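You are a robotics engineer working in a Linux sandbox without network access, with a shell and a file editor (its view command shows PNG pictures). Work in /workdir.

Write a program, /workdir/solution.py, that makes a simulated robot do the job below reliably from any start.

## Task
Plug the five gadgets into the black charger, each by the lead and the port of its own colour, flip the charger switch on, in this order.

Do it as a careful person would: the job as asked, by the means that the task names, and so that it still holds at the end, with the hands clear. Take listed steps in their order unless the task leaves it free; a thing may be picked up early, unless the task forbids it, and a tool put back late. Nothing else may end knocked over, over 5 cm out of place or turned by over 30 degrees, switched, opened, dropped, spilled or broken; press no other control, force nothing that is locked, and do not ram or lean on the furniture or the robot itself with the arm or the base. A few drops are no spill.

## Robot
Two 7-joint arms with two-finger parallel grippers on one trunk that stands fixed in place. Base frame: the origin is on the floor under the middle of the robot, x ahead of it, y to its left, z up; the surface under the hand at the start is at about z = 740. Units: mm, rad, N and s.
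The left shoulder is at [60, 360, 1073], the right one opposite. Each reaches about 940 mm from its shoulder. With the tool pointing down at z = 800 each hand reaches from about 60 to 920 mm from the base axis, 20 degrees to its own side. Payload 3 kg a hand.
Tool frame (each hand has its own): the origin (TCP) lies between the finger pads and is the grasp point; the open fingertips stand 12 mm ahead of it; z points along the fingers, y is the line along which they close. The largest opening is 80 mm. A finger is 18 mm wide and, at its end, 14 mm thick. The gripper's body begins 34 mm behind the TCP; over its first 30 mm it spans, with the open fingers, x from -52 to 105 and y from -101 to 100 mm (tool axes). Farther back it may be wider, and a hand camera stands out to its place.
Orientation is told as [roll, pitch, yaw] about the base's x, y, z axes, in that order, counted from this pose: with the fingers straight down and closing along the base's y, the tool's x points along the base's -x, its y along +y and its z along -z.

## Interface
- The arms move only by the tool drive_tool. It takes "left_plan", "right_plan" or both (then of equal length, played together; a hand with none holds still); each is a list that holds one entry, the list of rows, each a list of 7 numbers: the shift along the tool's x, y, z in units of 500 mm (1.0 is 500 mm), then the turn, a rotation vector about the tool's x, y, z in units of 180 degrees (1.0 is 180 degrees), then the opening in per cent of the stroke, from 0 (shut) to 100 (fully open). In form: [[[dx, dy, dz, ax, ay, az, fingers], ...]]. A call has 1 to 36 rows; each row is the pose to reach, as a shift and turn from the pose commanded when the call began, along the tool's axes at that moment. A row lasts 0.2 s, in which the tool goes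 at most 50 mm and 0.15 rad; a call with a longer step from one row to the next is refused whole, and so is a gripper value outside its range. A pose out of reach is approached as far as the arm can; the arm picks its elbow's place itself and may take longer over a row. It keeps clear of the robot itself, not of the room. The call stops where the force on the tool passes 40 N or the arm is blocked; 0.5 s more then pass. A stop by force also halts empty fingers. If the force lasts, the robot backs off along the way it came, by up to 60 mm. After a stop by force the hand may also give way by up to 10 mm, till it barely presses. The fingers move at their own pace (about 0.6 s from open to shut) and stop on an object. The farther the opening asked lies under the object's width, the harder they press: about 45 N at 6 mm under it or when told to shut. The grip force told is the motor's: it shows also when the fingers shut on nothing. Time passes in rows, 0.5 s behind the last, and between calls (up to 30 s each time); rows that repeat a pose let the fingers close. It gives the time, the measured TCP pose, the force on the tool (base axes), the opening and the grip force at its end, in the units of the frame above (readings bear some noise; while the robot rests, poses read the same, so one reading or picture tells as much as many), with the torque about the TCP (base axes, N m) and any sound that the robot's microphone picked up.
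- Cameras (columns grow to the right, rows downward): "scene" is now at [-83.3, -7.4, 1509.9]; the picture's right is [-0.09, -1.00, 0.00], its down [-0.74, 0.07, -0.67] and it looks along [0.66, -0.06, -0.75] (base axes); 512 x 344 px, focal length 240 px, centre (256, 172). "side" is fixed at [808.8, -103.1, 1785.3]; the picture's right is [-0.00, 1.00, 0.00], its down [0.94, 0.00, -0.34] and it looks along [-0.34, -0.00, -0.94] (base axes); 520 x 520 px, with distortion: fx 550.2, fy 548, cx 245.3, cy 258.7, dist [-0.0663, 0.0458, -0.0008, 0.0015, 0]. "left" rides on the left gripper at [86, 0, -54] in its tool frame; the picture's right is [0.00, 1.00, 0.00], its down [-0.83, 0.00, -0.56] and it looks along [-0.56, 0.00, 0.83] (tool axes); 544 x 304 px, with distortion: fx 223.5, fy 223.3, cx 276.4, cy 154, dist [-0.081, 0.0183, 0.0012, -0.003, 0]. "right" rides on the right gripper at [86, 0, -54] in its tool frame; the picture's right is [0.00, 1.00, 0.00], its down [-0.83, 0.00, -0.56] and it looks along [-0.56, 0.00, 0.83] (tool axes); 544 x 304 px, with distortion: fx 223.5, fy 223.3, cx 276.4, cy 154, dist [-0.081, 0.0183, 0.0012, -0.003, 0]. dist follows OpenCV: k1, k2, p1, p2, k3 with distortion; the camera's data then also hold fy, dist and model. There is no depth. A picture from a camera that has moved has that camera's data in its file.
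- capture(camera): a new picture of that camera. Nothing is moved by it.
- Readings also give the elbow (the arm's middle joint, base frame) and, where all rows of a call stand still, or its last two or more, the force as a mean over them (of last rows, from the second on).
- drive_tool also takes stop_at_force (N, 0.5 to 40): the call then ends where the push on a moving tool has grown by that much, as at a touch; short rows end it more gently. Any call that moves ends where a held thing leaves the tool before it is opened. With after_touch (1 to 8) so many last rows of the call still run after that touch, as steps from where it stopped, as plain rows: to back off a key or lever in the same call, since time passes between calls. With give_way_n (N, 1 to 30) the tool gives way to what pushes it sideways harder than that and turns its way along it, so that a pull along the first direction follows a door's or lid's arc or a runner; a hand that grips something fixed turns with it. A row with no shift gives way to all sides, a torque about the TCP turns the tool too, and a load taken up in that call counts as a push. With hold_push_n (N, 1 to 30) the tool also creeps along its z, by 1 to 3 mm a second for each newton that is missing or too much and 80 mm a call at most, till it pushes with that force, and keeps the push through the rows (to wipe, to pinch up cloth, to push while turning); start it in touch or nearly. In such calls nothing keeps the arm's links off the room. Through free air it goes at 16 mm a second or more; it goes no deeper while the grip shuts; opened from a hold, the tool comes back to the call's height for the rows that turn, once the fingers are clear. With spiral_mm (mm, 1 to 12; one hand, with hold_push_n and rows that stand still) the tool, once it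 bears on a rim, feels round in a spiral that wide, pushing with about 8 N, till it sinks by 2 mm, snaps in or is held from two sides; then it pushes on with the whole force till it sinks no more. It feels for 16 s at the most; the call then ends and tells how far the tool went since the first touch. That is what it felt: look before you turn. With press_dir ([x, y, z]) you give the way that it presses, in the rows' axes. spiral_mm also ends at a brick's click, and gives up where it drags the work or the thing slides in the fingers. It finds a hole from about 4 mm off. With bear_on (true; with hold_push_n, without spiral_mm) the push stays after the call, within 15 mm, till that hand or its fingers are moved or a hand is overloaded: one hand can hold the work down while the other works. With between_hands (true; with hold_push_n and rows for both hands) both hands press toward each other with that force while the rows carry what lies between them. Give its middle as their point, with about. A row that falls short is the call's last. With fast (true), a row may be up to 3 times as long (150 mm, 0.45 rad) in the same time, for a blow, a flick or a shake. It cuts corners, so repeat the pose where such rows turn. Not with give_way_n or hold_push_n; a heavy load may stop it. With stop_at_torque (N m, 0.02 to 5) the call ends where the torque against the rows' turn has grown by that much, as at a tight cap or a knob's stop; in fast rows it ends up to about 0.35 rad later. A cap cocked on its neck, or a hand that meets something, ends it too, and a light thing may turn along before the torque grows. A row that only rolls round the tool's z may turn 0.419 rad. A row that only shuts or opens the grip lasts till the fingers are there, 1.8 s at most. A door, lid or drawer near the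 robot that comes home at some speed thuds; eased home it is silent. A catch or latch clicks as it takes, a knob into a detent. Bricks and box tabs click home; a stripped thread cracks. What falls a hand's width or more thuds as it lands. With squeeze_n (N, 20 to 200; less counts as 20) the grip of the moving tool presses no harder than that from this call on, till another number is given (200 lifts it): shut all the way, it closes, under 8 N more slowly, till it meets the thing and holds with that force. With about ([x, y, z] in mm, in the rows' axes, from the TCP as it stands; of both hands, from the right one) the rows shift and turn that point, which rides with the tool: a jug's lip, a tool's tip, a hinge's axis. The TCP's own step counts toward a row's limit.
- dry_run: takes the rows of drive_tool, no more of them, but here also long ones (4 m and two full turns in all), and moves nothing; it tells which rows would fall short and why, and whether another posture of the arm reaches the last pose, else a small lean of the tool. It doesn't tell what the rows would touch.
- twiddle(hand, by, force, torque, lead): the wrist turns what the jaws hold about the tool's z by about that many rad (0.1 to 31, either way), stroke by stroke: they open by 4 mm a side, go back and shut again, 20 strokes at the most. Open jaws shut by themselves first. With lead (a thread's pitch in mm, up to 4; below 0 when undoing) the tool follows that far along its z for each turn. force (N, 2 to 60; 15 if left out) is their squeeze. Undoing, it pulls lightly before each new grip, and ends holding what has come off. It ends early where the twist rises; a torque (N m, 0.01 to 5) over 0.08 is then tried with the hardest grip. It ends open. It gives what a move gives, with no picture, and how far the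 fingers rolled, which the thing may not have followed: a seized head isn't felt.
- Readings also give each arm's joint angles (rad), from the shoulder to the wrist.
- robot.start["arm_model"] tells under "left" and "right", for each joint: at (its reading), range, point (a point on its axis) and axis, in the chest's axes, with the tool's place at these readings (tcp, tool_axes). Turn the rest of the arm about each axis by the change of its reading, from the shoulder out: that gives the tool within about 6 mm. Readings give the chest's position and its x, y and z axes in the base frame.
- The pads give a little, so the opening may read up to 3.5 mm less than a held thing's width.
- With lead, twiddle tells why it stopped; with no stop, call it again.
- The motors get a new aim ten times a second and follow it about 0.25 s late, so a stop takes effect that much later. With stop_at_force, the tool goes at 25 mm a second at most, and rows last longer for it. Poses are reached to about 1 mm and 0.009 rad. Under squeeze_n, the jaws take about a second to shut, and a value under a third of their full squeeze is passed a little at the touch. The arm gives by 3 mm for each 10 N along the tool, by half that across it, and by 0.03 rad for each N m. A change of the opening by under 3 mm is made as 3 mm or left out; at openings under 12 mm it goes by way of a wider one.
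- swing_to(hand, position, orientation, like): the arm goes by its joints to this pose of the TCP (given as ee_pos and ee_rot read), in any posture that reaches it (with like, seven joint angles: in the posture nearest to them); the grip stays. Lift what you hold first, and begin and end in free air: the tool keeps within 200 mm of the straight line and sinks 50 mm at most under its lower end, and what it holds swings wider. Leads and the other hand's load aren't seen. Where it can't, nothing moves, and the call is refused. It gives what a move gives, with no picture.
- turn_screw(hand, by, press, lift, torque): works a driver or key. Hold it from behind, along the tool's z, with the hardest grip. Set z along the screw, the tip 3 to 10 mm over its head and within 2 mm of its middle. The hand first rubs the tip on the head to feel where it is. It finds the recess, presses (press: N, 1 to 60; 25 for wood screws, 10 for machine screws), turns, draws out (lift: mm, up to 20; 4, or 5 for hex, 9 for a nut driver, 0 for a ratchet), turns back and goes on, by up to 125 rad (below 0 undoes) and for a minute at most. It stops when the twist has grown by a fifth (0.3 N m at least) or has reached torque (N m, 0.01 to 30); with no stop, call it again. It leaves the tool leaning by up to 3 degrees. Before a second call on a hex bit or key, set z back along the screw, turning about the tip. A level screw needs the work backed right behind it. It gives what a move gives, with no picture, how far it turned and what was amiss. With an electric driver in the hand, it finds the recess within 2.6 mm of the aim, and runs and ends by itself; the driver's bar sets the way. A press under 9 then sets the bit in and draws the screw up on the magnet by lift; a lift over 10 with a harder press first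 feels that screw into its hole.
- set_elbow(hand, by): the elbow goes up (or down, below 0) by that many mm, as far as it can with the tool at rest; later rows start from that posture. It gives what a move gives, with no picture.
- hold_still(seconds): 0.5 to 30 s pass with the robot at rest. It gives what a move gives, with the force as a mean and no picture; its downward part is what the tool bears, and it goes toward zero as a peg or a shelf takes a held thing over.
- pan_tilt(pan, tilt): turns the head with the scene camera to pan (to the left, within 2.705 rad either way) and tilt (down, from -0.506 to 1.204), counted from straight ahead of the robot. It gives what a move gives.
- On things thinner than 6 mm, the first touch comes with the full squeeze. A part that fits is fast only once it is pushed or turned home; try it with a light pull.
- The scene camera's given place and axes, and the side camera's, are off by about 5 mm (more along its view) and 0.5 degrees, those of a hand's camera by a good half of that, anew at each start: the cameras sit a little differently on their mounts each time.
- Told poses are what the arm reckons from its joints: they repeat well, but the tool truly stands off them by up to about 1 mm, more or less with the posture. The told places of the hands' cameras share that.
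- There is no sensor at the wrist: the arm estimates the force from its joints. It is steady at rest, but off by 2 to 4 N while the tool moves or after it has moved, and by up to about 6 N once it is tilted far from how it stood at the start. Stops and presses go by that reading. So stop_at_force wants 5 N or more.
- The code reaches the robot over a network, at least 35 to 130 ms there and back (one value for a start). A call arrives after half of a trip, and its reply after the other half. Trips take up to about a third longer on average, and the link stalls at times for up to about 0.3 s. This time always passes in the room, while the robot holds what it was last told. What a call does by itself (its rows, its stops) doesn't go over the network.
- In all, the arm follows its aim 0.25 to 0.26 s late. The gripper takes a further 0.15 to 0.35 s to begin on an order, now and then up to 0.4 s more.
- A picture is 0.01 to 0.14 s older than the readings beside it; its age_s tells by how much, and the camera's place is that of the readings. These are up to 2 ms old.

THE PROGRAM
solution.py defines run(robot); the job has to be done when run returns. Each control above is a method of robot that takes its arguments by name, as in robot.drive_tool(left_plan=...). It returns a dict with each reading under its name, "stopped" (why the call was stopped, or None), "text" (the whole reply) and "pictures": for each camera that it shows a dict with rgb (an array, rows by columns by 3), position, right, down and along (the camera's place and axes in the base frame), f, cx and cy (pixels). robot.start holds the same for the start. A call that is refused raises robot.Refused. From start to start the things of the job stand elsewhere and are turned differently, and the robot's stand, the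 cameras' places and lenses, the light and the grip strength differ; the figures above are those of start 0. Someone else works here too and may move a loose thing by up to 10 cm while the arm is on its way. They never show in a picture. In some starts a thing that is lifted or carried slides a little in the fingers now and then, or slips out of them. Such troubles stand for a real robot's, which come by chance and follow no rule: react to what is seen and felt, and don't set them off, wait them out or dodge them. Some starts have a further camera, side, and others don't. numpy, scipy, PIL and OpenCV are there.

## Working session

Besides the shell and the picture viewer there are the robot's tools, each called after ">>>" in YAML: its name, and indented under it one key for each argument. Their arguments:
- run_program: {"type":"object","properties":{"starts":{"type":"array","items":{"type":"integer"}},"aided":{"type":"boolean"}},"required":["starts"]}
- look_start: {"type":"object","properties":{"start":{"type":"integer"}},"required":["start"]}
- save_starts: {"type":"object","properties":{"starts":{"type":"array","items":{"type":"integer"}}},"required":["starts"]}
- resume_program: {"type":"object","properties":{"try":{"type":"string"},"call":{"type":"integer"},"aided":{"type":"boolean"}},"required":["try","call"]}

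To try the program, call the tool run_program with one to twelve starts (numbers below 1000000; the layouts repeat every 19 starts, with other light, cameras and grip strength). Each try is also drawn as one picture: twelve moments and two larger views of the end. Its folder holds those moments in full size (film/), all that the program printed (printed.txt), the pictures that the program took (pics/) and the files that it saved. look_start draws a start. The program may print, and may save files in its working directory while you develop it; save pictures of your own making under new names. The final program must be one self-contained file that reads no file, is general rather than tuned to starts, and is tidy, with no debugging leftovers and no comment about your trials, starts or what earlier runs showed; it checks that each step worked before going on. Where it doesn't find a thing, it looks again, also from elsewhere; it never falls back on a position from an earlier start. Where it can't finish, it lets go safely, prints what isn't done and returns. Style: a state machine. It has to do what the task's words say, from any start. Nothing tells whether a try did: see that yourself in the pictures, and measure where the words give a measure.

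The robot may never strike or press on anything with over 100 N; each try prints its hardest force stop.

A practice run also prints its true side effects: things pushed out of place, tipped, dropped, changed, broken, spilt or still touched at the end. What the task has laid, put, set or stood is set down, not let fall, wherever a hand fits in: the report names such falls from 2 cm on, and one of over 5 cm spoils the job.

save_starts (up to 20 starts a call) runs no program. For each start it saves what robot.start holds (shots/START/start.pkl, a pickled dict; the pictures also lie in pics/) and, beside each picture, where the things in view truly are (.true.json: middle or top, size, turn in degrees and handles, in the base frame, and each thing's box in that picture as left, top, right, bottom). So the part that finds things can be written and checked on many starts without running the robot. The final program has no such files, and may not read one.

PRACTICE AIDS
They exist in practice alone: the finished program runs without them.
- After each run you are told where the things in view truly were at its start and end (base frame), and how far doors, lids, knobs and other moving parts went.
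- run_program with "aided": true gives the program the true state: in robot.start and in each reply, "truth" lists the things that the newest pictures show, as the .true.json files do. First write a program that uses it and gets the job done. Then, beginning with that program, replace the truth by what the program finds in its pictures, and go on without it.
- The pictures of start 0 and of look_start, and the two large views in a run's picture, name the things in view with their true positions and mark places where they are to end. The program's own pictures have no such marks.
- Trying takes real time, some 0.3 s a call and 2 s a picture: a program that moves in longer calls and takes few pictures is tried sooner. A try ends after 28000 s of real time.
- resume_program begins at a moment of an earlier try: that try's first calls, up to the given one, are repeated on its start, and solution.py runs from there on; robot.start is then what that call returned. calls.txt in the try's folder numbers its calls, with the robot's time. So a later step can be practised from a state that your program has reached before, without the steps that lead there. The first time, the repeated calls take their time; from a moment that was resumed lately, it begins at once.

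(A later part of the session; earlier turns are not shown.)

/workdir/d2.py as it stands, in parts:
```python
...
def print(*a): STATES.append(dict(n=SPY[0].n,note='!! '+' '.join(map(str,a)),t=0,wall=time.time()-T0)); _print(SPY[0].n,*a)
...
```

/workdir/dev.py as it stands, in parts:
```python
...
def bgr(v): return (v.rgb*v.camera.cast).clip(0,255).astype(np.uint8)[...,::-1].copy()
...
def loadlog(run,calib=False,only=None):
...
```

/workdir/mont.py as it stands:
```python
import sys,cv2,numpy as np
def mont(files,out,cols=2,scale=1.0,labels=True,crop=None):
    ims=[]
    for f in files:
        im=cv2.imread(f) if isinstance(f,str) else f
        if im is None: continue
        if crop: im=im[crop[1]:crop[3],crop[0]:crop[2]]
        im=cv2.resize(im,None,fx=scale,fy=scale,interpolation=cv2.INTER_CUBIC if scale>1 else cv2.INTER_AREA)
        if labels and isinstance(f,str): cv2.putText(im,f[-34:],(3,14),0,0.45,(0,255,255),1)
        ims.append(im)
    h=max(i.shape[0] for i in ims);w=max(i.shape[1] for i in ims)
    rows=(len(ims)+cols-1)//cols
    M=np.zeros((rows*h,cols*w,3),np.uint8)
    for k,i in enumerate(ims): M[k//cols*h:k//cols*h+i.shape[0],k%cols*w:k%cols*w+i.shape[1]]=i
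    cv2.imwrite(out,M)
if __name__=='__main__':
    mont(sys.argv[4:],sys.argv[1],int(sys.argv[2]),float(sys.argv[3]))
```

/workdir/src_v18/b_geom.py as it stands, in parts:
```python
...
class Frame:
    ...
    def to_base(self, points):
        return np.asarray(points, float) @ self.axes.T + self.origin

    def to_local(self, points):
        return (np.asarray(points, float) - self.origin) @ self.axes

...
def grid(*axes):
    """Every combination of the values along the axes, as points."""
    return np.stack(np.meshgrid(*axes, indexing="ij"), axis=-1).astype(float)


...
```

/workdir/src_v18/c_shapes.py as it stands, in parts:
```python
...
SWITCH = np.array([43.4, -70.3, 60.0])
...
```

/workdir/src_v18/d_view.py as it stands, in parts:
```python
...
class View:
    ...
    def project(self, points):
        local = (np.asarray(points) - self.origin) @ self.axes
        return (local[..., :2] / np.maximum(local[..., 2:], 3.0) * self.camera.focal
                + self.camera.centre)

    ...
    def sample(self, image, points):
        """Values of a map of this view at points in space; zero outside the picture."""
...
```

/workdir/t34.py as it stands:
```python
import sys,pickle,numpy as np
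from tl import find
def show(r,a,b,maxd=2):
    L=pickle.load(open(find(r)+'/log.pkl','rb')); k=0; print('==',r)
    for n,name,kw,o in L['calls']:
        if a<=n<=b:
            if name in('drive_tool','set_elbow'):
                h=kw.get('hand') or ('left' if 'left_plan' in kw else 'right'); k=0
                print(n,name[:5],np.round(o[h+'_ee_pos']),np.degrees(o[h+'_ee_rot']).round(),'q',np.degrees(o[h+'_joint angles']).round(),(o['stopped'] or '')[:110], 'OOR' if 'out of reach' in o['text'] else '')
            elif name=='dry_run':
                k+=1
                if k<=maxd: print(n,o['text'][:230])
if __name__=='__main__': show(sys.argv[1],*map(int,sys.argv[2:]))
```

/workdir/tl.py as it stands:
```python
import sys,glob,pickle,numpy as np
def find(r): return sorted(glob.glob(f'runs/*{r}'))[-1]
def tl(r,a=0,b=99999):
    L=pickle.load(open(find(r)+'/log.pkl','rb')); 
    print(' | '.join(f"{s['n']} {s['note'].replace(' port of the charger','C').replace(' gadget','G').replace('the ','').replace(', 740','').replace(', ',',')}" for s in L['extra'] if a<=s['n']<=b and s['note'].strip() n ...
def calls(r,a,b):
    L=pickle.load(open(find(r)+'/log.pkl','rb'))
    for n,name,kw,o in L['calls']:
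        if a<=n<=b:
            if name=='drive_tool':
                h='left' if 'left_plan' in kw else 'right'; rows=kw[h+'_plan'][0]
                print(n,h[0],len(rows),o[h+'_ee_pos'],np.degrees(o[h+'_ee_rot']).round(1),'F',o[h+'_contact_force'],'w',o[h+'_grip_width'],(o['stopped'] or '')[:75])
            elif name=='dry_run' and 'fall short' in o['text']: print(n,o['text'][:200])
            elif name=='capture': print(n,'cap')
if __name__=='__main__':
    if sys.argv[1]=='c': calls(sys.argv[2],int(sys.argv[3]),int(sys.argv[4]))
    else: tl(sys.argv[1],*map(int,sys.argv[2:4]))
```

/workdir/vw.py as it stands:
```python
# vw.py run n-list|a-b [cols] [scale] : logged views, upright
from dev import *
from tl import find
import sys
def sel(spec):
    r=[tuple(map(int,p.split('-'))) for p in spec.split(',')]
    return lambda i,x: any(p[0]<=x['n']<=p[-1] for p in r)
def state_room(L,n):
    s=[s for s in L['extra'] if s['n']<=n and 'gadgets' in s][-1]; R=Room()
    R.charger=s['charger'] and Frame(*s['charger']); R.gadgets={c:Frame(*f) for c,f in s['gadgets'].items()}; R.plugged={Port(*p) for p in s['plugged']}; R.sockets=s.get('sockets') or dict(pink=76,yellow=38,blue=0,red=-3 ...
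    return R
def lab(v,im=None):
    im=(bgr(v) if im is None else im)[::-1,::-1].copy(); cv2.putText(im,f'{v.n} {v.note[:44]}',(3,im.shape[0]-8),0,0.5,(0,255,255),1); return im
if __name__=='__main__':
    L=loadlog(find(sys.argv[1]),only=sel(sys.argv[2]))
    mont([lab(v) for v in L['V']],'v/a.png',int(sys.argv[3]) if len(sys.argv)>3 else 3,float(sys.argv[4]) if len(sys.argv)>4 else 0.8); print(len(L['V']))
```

```bash
cd /workdir && python tl.py 019_start6 0 2000 6000; python - <<'P'
import cv2
im=cv2.imread('/workdir/v/a.png'); print(im.shape)
P
```

```text
0 survey  | 30 !! Gadgets not found: blue. | 30 survey  | 58 push green right | 70 push green right | 82 push red right | 94 push yellow right | 107 push pink left | 124 push blue left | 136 identify  | 139 sort  | 145 shelve green 2 | 145 pick greenC [472,209,-64] left | 156 lay greenC [472,211,-63] [15,0,0,-10,1] | 162 sort  | 168 shelve red 2 | 185 sort  | 191 shelve yellow 2 | 208 sort  | 214 shelve green 2 | 231 sort  | 278 sort  | 288 shelve pink 2 | 305 sort  | 307 !! The right hand was stopped on its way. | 307 recover  | 308 survey  | 336 sort  | 338 !! The right hand was stopped on its way. | 338 recover  | 339 survey  | 367 sort  | 379 shelve blue 1 | 379 pick blueG [553,36,-139] right | 390 lay blueG [553,37,-139] [15,0,180,4,4] | 396 sort  | 415 shelve blue 2 | 435 sort  | 445 shelve blue 2 | 462 sort  | 474 shelve blue 2 | 491 sort  | 511 pick pinkG [573,87,49] left | 522 insert pinkG [24,0,0,-5,1] | 552 pick pinkC [610,36,-91] left | 563 insert pinkC [24,0,0,-5,1] | 600 pick blueG [659,-78,65] left | 613 lay blueG [659,-78,65] [15,0,0,4,1] | 619 pick blueG [684,306,55] left | 654 insert blueG [24,0,0,-5,1] | 684 pick blueC [625,-20,-76] left | 695 insert blueC [24,0,0,-5,1] | 726 pick yellowC [651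,431,-87] left | 737 lay yellowC [653,428,-85] [24,0,0,-5,1] | 743 pick yellowC [669,-9,-55] left | 754 lay yellowC [671,-9,-75] [15,10,0,4,1] | 760 pick yellowC [594,51,55] left | 771 lay yellowC [613,21,38] [15,0,0,-10,4] | 777 !! The yellow plug won't lie free. | 777 tow yellowC [684,-24,-30] | 798 pick yellowC [703,-46,18] left | 818 lay yellowC [702,-46,18] [0,10,0,-10,4] | 824 pick yellowC [684,6,30] left | 835 insert yellowC [24,0,0,-5,1] | 870 pick yellowG [634,240,68] left | 881 insert yellowG [28,0,0,-8,1] | 913 pick redC [606,41,45] left | 924 insert redC [24,0,0,-5,1] | 953 pick redG [534,385,73] left | 956 !! The fingers have no room at red plug. | 956 tow redG [537,385,72] | 974 pick redG [533,385,72] left | 977 !! The fingers have no room at red plug. | 977 tow redG [537,385,73] | 1001 pick redG [657,-245,-42] right | 1014 !! The fingers have no room at red plug. | 1014 tow redG [652,-246,-45] | 1045 pick redG [676,-293,-12] right | 1061 !! The fingers didn't get red plug alone. | 1061 tow redG [673,-293,-13] | 1086 pick redG [636,-228,62] right | 1097 lay redG [633,-228,64] [24,0,0,-5,1] | 1103 pick redG [684,-309,-55] right | 1126 !! The fingers didn't get red plug alone. | 1126 tow redG [680,-311,-35] | 1148 pick redG [628,-103,90] right | 1159 lay redG [625,-101,92] [15,0,0,-10,4] | 1165 pick redG [684,-279,-55] right | 1192 lay redG [683,-253,-15] [15,0,0,-10,4] | 1198 !! The red plug won't lie free. | 1198 tow redG [684,-309,-30] | 1225 pick redG [692,-325,-129] right | 1236 lay redG [692,-322,-129] [15,0,180,-3,4] | 1242 pick redG [654,-279,0] right | 1245 !! The fingers have no room at red plug. | 1245 tow redG [654,-279,-90] | 1256 !! The right hand was stopped on its way. | 1256 recover  | 1260 survey  | 1300 pick greenC [465,380,-83] left | 1311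 insert greenC [24,0,0,-5,1] | 1340 pick greenG [541,348,96] right | 1351 !! The fingers have no room at green plug. | 1351 tow greenG [542,347,94] | 1380 pick greenG [693,-202,-45] right | 1398 lay greenG [688,-201,-45] [15,10,0,-10,1] | 1404 pick greenG [684,-309,-55] right | 1416 !! The fingers have no room at green plug. | 1416 tow greenG [685,-308,-58] | 1440 pick greenG [690,-309,-58] right | 1452 insert greenG [28,0,0,-8,1] | 1481 pick redG [610,-334,-81] right | 1492 insert redG [24,0,0,-5,1] | 1518 inspect  | 1551 switch  | 1614 !! The left hand has no free path. | 1614 recover  | 1615 survey  | 1644 inspect  | 1676 switch  | 1730 !! The left hand has no free path. | 1730 recover  | 1731 survey  | 1760 inspect  | 1792 switch  | 1855 !! The left hand has no free path. | 1858 !! Not done: charger isn't switched on. wall 2537
(2024, 1476, 3)
```

View /workdir/v/a.png

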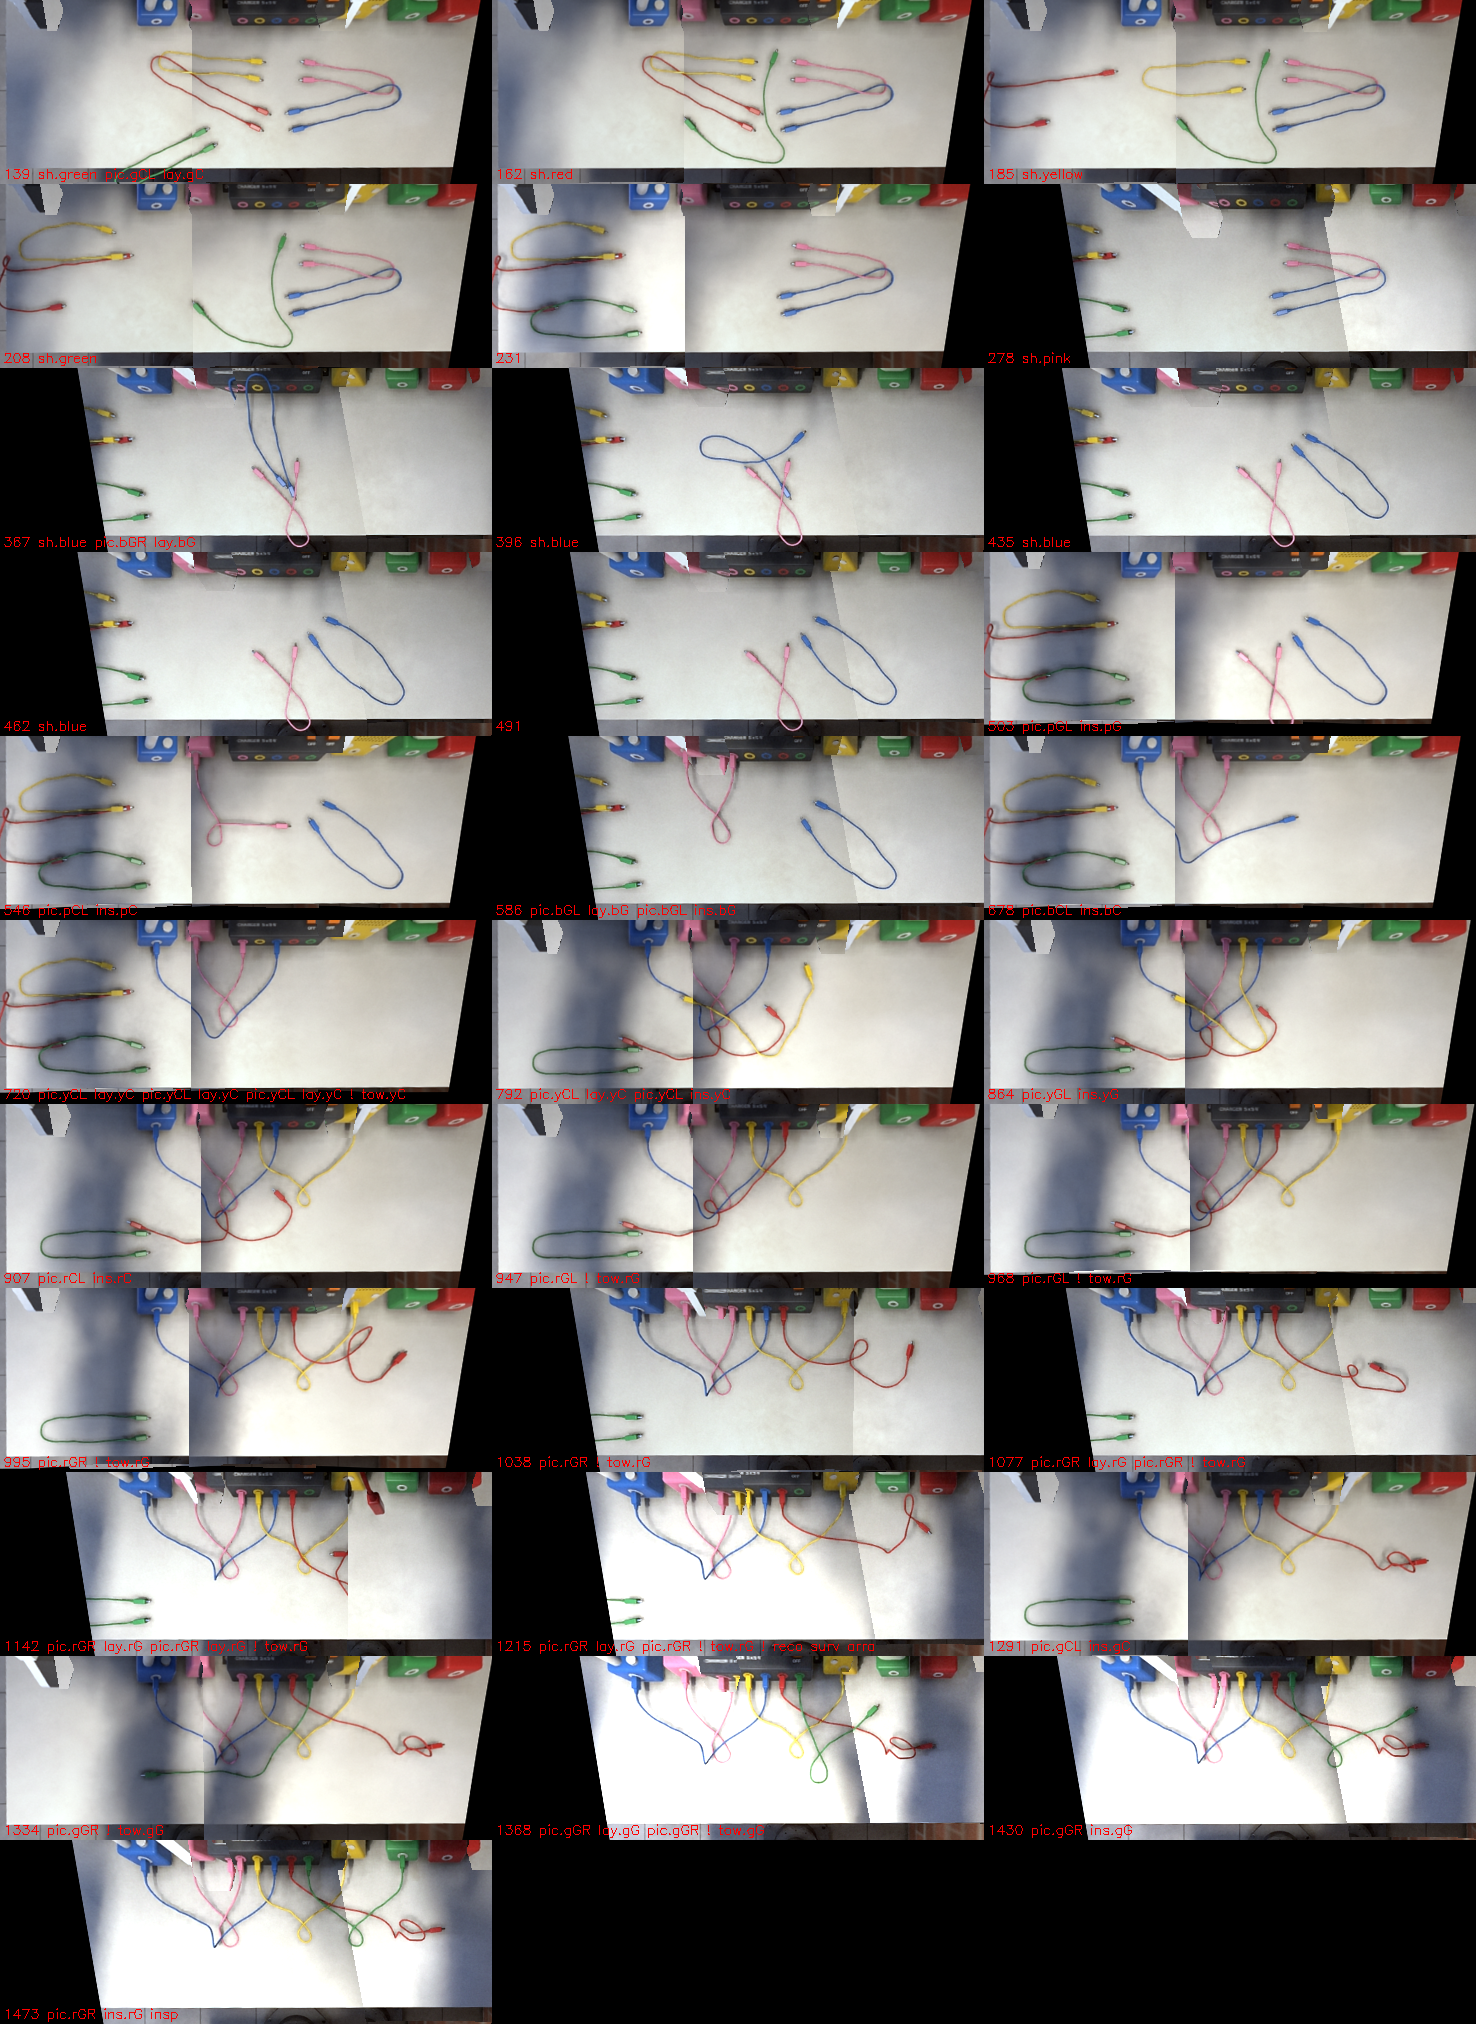

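```bash
cd /workdir && python t34.py 019_start6 1548 1616 3 | cut -c1-260 | head -60; python t34.py 019_start6 300 310 | cut -c1-260;  python t34.py 019_start6 334 340 | cut -c1-260
```

```text
== 019_start6
1549 every row is in reach
1550 drive [699. 363. 930.] [0. 0. 2.] q [ 34.  30. -38. 105.  23.  52. -13.]  
1552 every row is in reach
1553 drive [705.  11. 869.] [  0. -10.   0.] q [ 54.  47. -30.  89.  24.  42.  17.]  
1555 left hand would fall short: row 2, 3 (row 2: the arm is stretched; short by 21.0 mm and 0.052 rad; no clear posture reaches the last pose from here; it does with the tool turned by [0.0, -0.524, 0.0] rad about the base axes)
1556 left hand would fall short: row 2, 3 (row 2: the arm is stretched; short by 21.0 mm and 0.052 rad; no clear posture reaches the last pose from here; it does with the tool turned by [0.0, -0.524, 0.0] rad about the base axes)
1557 left hand would fall short: row 2, 3 (row 2: the arm is stretched; short by 16.0 mm and 0.087 rad; no clear posture reaches the last pose from here; it does with the tool turned by [0.0, -0.524, 0.0] rad about the base axes)
1567 set_e [704.  11. 869.] [  0. -10.  -0.] q [ 76.  68. -66.  85.  65.  60.  -1.]  
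1568 left hand would fall short: row 2, 3 (row 2: the arm is stretched; short by 22.0 mm and 0.07 rad; no clear posture reaches the last pose from here; it does with the tool turned by [0.0, -0.524, 0.0] rad about the base axes)
1569 left hand would fall short: row 2, 3 (row 2: the arm is stretched; short by 22.0 mm and 0.07 rad; no clear posture reaches the last pose from here; it does with the tool turned by [0.0, -0.524, 0.0] rad about the base axes)
1570 left hand would fall short: row 2, 3 (row 2: the arm is stretched; short by 16.0 mm and 0.087 rad; no clear posture reaches the last pose from here; it does with the tool turned by [0.0, -0.524, 0.0] rad about the base axes)
1580 set_e [704.  10. 870.] [  0. -10.  -0.] q [36. 42. -8. 90.  0. 40. 30.]  OOR
1581 left hand would fall short: row 2, 3 (row 2: the arm is stretched; short by 21.0 mm and 0.052 rad; no clear posture reaches the last pose from here; it does with the tool turned by [0.0, -0.524, 0.0] rad about the base axes)
1582 left hand would fall short: row 2, 3 (row 2: the arm is stretched; short by 21.0 mm and 0.052 rad; no clear posture reaches the last pose from here; it does with the tool turned by [0.0, -0.524, 0.0] rad about the base axes)
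1583 left hand would fall short: row 2, 3 (row 2: the arm is stretched; short by 16.0 mm and 0.087 rad; no clear posture reaches the last pose from here; it does with the tool turned by [0.0, -0.524, 0.0] rad about the base axes)
1594 drive [704.  11. 930.] [ 0. -0.  0.] q [32. 41. -5. 79.  4. 60. 26.]  
1595 set_e [704.  11. 930.] [ 0. -0.  0.] q [32. 41. -5. 79.  4. 60. 26.]  OOR
1596 left hand would fall short: row 2, 3 (row 2: the arm is stretched; short by 20.0 mm and 0.052 rad; no clear posture reaches the last pose from here; it does with the tool turned by [0.0, -0.524, 0.0] rad about the base axes)
1597 left hand would fall short: row 2, 3 (row 2: the arm is stretched; short by 19.0 mm and 0.052 rad; no clear posture reaches the last pose from here; it does with the tool turned by [0.0, -0.524, 0.0] rad about the base axes)
1598 left hand would fall short: row 3 (row 3: the arm is stretched; short by 30.0 mm and 0.0 rad; no clear posture reaches the last pose from here; it does with the tool turned by [0.0, -0.524, 0.0] rad about the base axes)
1605 set_e [704.  10. 930.] [ 0. -0.  0.] q [ 70.  66. -69.  75.  61.  78.   3.]  
1606 left hand would fall short: row 2, 3 (row 2: the arm is stretched; short by 21.0 mm and 0.052 rad; no clear posture reaches the last pose from here; it does with the tool turned by [0.0, -0.524, 0.0] rad about the base axes)
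1607 left hand would fall short: row 2, 3 (row 2: the arm is stretched; short by 19.0 mm and 0.052 rad; no clear posture reaches the last pose from here; it does with the tool turned by [0.0, -0.524, 0.0] rad about the base axes)
1608 left hand would fall short: row 3 (row 3: the arm is stretched; short by 31.0 mm and 0.0 rad; no clear posture reaches the last pose from here; it does with the tool turned by [0.0, -0.524, 0.0] rad about the base axes)
1615 drive [704.  10. 975.] [ 0. -0.  0.] q [ 69.  63. -70.  73.  58.  81.   4.]  
1616 every row is in reach
== 019_start6
300 drive [ 675.   90. 1078.] [  0.   0. -65.] q [ 36.  46.   1.  48.  -1.  86. 101.]  
301 drive [484.   2. 862.] [  0.   0. -65.] q [ 38.  20.   2. 126.  -1.  34. 106.]  
302 drive [465.  -7. 767.] [  0.   0. -65.] q [ 43.  31.  -1. 128.   2.  21. 105.]  
303 drive [465.  -8. 756.] [ -0.   0. -65.] q [ 43.  33.  -1. 127.   2.  20. 105.] stopped in row 4 (right hand): the force on the tool changed by as much as was asked; the commanded pose now l 
304 drive [465.  -8. 756.] [ -0.   0. -65.] q [ 43.  32.  -1. 127.   2.  20. 105.]  
305 drive [465.  -7. 800.] [ -0.   0. -65.] q [ 43.  26.  -2. 129.   2.  25. 105.]  
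306 every row is in reach
307 drive [ 638.   37. 1028.] [ 0. 27. -1.] q [ 25.  58.  14.  33.   4. 111.  36.]  OOR
308 drive [ 640.   36. 1032.] [ 0. 26. -1.] q [ 26.  61.  14.  27.   3. 114.  36.]  OOR
309 every row is in reach
310 drive [ 590. -500. 1080.] [ 0.  0. -0.] q [ -9.  -0.  -6. 118.   0.  63. -15.]  
== 019_start6
334 every row is in reach
335 drive [ 564.    4. 1009.] [-0.  0.  0.] q [ 22.  17.  15. 107.  -5.  58.  39.]  
337 every row is in reach
338 drive [ 658.   -4. 1029.] [ 0. 26.  0.] q [ 21.  57.  15.  36.   1. 111.  32.]  OOR
339 drive [ 660.   -5. 1034.] [ 0. 26.  0.] q [ 23.  62.  14.  25.   1. 116.  32.]  OOR
340 every row is in reach
```

```bash
cd /workdir && python t34.py 019_start6 951 957 3 | cut -c1-260; python t34.py 019_start6 1001 1015 3 | cut -c1-260;  python t34.py 019_start6 1245 1260 | cut -c1-260; python t34.py 019_start6 1340 1352 | cut -c1-260; python t34.py 019_start6 1404 1417 | cut -c1-260; python t34.py 019_start4 686 694 | cut -c1-260
```

```text
== 019_start6
951 every row is in reach
952 drive [ 634.  388. 1029.] [ 0. 27.  0.] q [-2. 24. -0. 89. -1. 94. -2.]  
954 every row is in reach
955 drive [547. 427. 820.] [-0.  5. 73.] q [ -1.  19.  -6. 137.  15.  27.  52.]  
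957 every row is in reach
== 019_start6
1002 every row is in reach
1003 drive [ 590.  500. 1080.] [0. 0. 0.] q [ 13.  -0. -28. 118.  -0.  63. -14.]  
1004 every row is in reach
1005 drive [ 624. -215.  819.] [  0.   5. 138.] q [  -9.   31.   23.  120.  -31.   32. -100.]  
1007 right hand would fall short: row 6 (row 6: joint 7 at its end (1 is at the shoulder); short by 2.0 mm and 0.75 rad; another posture of the arm reaches the last pose)
1008 right hand would fall short: row 5 (row 5: joint 7 at its end (1 is at the shoulder); short by 3.0 mm and 0.908 rad; another posture of the arm reaches the last pose)
1009 right hand would fall short: row 6 (row 6: joint 7 at its end (1 is at the shoulder); short by 1.0 mm and 0.611 rad; another posture of the arm reaches the last pose)
== 019_start6
1246 every row is in reach
1247 drive [ 649. -153.  820.] [ 0.  5. 75.] q [ 60.  46. -43. 106.  36.  47. -76.]  
1249 every row is in reach
1250 every row is in reach
1251 drive [ 674. -215.  805.] [  0. -28.  60.] q [  36.   38.  -25.  113.   78.   34. -110.]  
1252 drive [ 675. -214.  770.] [ -0. -28.  60.] q [  34.   43.  -22.  111.   82.   33. -113.]  
1253 drive [ 675. -214.  755.] [ -0. -28.  60.] q [  34.   45.  -22.  109.   84.   33. -115.]  
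1254 drive [ 675. -214.  756.] [ -0. -28.  60.] q [  34.   45.  -22.  109.   84.   33. -115.]  
1255 drive [ 675. -214.  756.] [ -0. -28.  60.] q [  34.   45.  -22.  109.   84.   33. -115.]  
1256 drive [ 657. -243.  890.] [  0. -29.  63.] q [  38.   25.  -30.  121.   67.   38. -106.] stopped in row 11 (right hand): the force on the tool passed its limit at 48 N (the readings are from after th 
1257 drive [ 658. -247.  804.] [  0. -29.  63.] q [  33.   36.  -25.  117.   79.   36. -117.]  
1258 drive [ 658. -247.  757.] [  0. -29.  63.] q [  30.   42.  -22.  113.   84.   35. -122.]  
1259 drive [ 658. -247.  757.] [  0. -29.  63.] q [  30.   42.  -22.  113.   84.   35. -122.]  
1260 drive [ 648. -265.  795.] [  0. -29.  62.] q [  32.   36.  -25.  118.   81.   36. -120.]  
== 019_start6
1341 every row is in reach
1342 drive [ 589.  500. 1080.] [-0.  0.  0.] q [ 40.  -1. -55. 118.  -1.  63. -14.]  
1344 every row is in reach
1345 drive [543. 304. 870.] [  0.  10. -84.] q [ 77.  82. -71.  43.  79.  78. 119.]  
1347 right hand would fall short: row 1, 2, 3, 4 (row 1: the arm is stretched; short by 10.0 mm and 0.297 rad; another posture of the arm reaches the last pose)
1348 right hand would fall short: row 1, 2, 3, 4, 5 (row 1: the arm is stretched; short by 12.0 mm and 0.314 rad; another posture of the arm reaches the last pose)
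== 019_start6
1404 drive [ 662. -294.  802.] [ 10. -15. -55.] q [ 74.  68. -65. 117.  87.  42.  13.]  
1405 every row is in reach
1406 drive [ 594. -278.  815.] [ 3. -0. 78.] q [  74.   56.  -67.  122.   68.   58. -112.]  
1407 drive [ 659. -272.  820.] [  0.   5. 125.] q [  67.   58.  -62.  112.   62.   51. -152.]  
1409 right hand would fall short: row 6 (row 6: joint 7 at its end (1 is at the shoulder); short by 1.0 mm and 0.506 rad; another posture of the arm reaches the last pose)
1410 right hand would fall short: row 6 (row 6: joint 7 at its end (1 is at the shoulder); short by 1.0 mm and 0.506 rad; another posture of the arm reaches the last pose)
== 019_start4
686 drive [513. 392. 757.] [   0.  -15. -156.] q [ 132.  -36. -142.  133.  -31.   37. -141.]  
687 drive [512. 393. 757.] [   0.  -15. -156.] q [ 131.  -36. -142.  133.  -31.   37. -141.]  
688 drive [513. 393. 802.] [   0.  -15. -156.] q [ 127.  -29. -136.  135.  -25.   41. -144.]  
689 every row is in reach
690 drive [443. -65. 793.] [  0. -15. -60.] q [ 164.  -57. -121.  123.  -86.   36.   40.]  
691 drive [479. -89. 792.] [  0. -15. -55.] q [ 162.  -70. -114.  115.  -91.   48.   41.]  
692 drive [ 513. -136.  775.] [  0. -15. -55.] q [ 164.  -98.  -98.  102. -109.   71.   34.]  OOR
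693 drive [ 513. -135.  758.] [ -0. -16. -55.] q [ 164. -100. -100.  102. -110.   69.   34.]  
694 drive [ 513. -135.  758.] [ -0. -16. -55.] q [ 164. -100. -100.  102. -110.   69.   34.]  
```

```bash
cd /workdir && cat dev.py && python - <<'P'
from vw import *
ims=[]
for r in ('019_start4','019_start7','019_start9'):
    L=loadlog(find(r),only=lambda i,x:x['note'].startswith('switch'))
    for v in L['V']:
        R=state_room(L,v.n); p=v.project(R.charger.to_base(SWITCH+[0,20,0])).astype(int)
        im=bgr(v)[max(p[1]-50,0):p[1]+50,max(p[0]-70,0):p[0]+70][::-1,::-1]
        ims.append(cv2.resize(im,(420,300),interpolation=cv2.INTER_CUBIC))
mont(ims,'v/a.png',4,0.9)
P
```

```text
import pickle,glob,numpy as np,cv2,json,time
from scipy.spatial.transform import Rotation as Rot
import core; from core import *
from mont import mont
def startcam(S,P,h):
    r,p,y=np.degrees(S[h+'_ee_rot']); return Camera(P,Pose.at(S[h+'_ee_pos'],y,-p,r))
def pngviews(run,s,h):
    S=pickle.load(open(f'shots/{s}/start.pkl','rb')); c=startcam(S,S['pictures'][h],h); out=[]
    for f in sorted(glob.glob(f'{run}/pics/*_{h}.png')):
        J=json.load(open(f[:-4]+'.json')); J['rgb']=cv2.imread(f)[...,::-1].copy(); out.append(View(c,J,80))
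    return out
def bgr(v): return (v.rgb*v.camera.cast).clip(0,255).astype(np.uint8)[...,::-1].copy()
def truth(s):
    T={}
    for f in glob.glob(f'shots/{s%19}/pics/*.true.json'):
        for t in json.load(open(f))['things']: T[t['name'],tuple(t['centre'])]=t
    return list(T.values())
def loadlog(run,calib=False,only=None):
    L=pickle.load(open((run if run.startswith('runs') else glob.glob(f'runs/{run}')[0])+'/log.pkl','rb'))
    cams={h:startcam(L['start'],L['pics'][h],h) for h in HANDS}; V=[]
    for r in L['views']:
        cams[r['hand']].mount=r['mount']
    for i,r in enumerate(L['views']):
        if only and not only(i,r): continue
        P=dict(r['pic'],rgb=cv2.imdecode(np.frombuffer(r['png'],np.uint8),1))
        v=View(cams[r['hand']],P,r['opening']); v.hand=r['hand']; v.n=r['n']; v.i=i; v.note=r['note']; V.append(v)
    if calib:
        L['ok']=[bool(calibrate([v for v in V if v.hand==h][:4])) for h in HANDS]
    L['V']=V; return L
np.set_printoptions(precision=2,suppress=True,linewidth=170)
```

View /workdir/v/a.png

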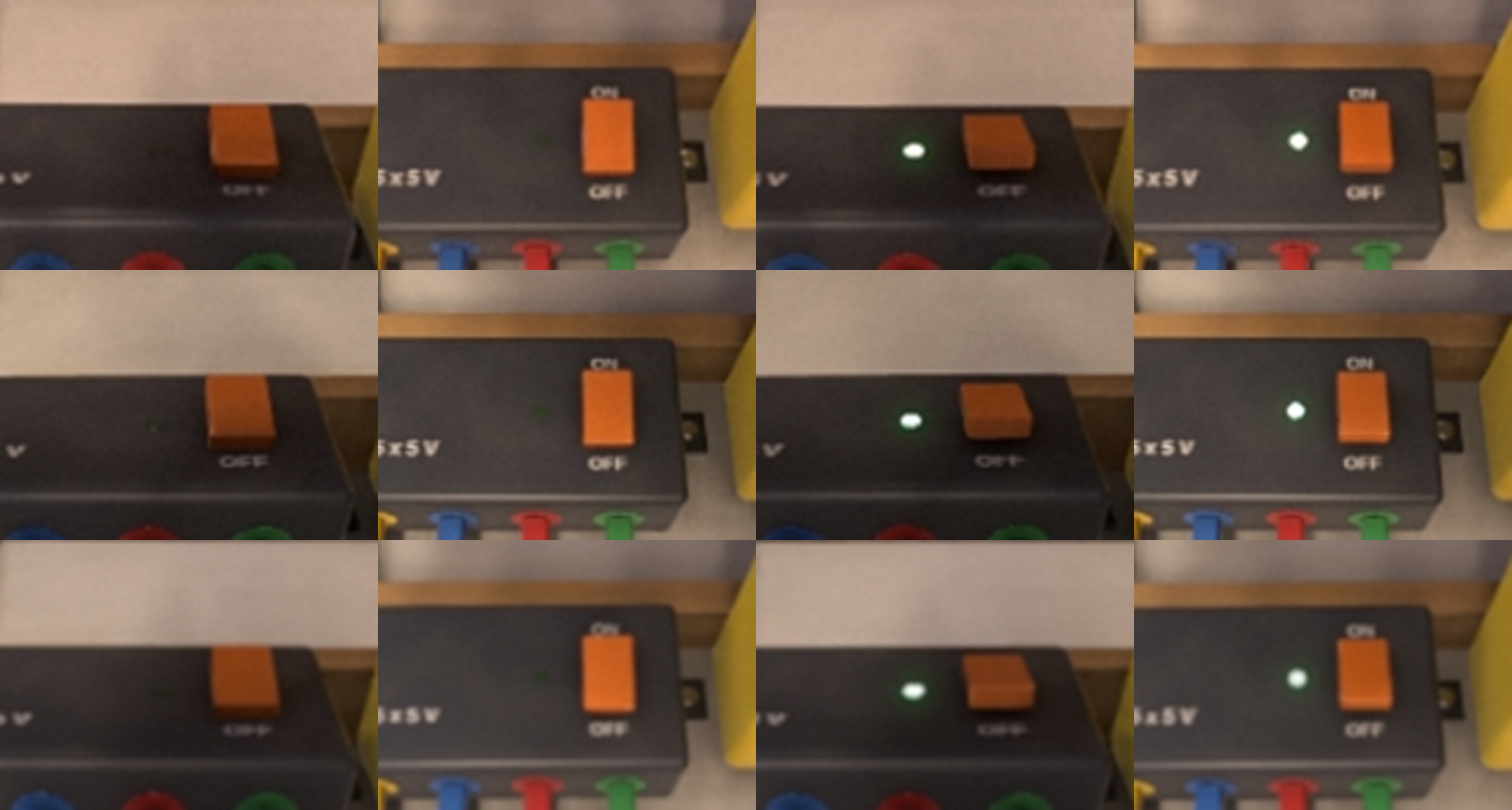

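```bash
cd /workdir && ls runs/019_start9 runs/019_start9/film; python - <<'P'
from vw import *
L=loadlog(find('019_start9'),only=lambda i,x:x['note'].startswith('switch'))
mont([lab(v) for v in L['V']],'v/a.png',2,1.2)
for r in ('019_start4','019_start7','019_start9'):
    L=loadlog(find(r),only=lambda i,x:x['note'].startswith('switch'))
    for v in L['V'][2:]:
        R=state_room(L,v.n); P=R.charger.to_base(grid(np.arange(20,70,0.5),np.arange(-60,-20,0.5),[55])[:,:,0])
        g=v.sample(v.rgb.min(axis=2),P); m=g>0.8*g.max(); print(R.charger.to_local(P[m].mean(0)),m.sum()/4,g.max(),np.median(g))
P
python tl.py c 019_start9 950 970
```

```text
runs/019_start9:
calls.txt
film
film.png
log.pkl
pics
printed.txt
solution.py

runs/019_start9/film:
00_0s.png
01_37s.png
02_86s.png
03_125s.png
04_198s.png
05_278s.png
06_424s.png
07_582s.png
08_721s.png
09_846s.png
10_1047s.png
11_1205s.png
[ 39.73 -40.26  55.  ] 33.25 218.77051 37.888268
[ 42.08 -40.26  55.  ] 31.75 218.77051 54.183235
[ 38.95 -39.15  55.  ] 29.0 216.83559 38.237816
[ 42.15 -39.88  55.  ] 30.0 224.69589 54.587826
[ 39.43 -40.41  55.  ] 26.75 221.05202 39.616123
[ 42.65 -40.08  55.  ] 25.0 212.90987 49.16646
951 r 14 [779.8, -168.3, 846.2] [  0.1 -12.3 -60.2] F [-2.0, 0.8, -0.1] w 0.0 
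952 r 4 [780.2, -168.6, 819.8] [  0.1 -12.2 -60.2] F [1.4, 0.1, 1.8] w 0.0 
953 r 3 [780.1, -168.3, 816.6] [  0.1 -12.2 -60.2] F [0.9, 0.2, 1.6] w 0.0 
954 r 3 [780.1, -168.3, 816.1] [  0.1 -12.2 -60.2] F [-0.7, -0.7, 5.0] w 0.0 
955 r 2 [780.4, -168.4, 815.1] [  0.1 -12.2 -60.2] F [0.2, -0.8, 5.3] w 0.0 
956 r 2 [780.9, -168.4, 814.7] [  0.1 -12.2 -60.2] F [0.0, -0.6, 5.6] w 0.0 
957 r 2 [780.9, -168.4, 814.6] [  0.2 -12.3 -60.2] F [1.4, -0.9, 6.0] w 0.0 
958 r 3 [781.7, -168.4, 812.9] [  0.  -12.  -60.2] F [2.2, -0.3, 8.0] w 0.0 
959 r 2 [782.4, -168.3, 811.5] [  0.1 -12.1 -60.2] F [3.8, -0.3, 7.8] w 0.0 
960 r 2 [782.5, -168.3, 811.0] [  0.1 -12.1 -60.2] F [3.0, -0.4, 8.8] w 0.0 
961 r 2 [782.2, -168.3, 810.9] [  0.1 -12.1 -60.2] F [2.3, -0.7, 9.7] w 0.0 
962 r 5 [780.4, -168.6, 845.7] [ -0.1 -12.  -60.1] F [-1.5, 1.0, -0.2] w 0.0 
964 r 11 [651.6, -139.8, 869.7] [-0.1 -9.9 -0.1] F [0.2, -0.2, 0.1] w 80.0 
965 cap
967 r 6 [711.6, -149.3, 970.0] [0.4 9.8 0.1] F [0.1, 0.7, 0.5] w 80.0 
968 cap
970 r 12 [589.7, -500.2, 1080.1] [0.1 0.1 0. ] F [-0.7, 0.6, 0.3] w 80.0 
```

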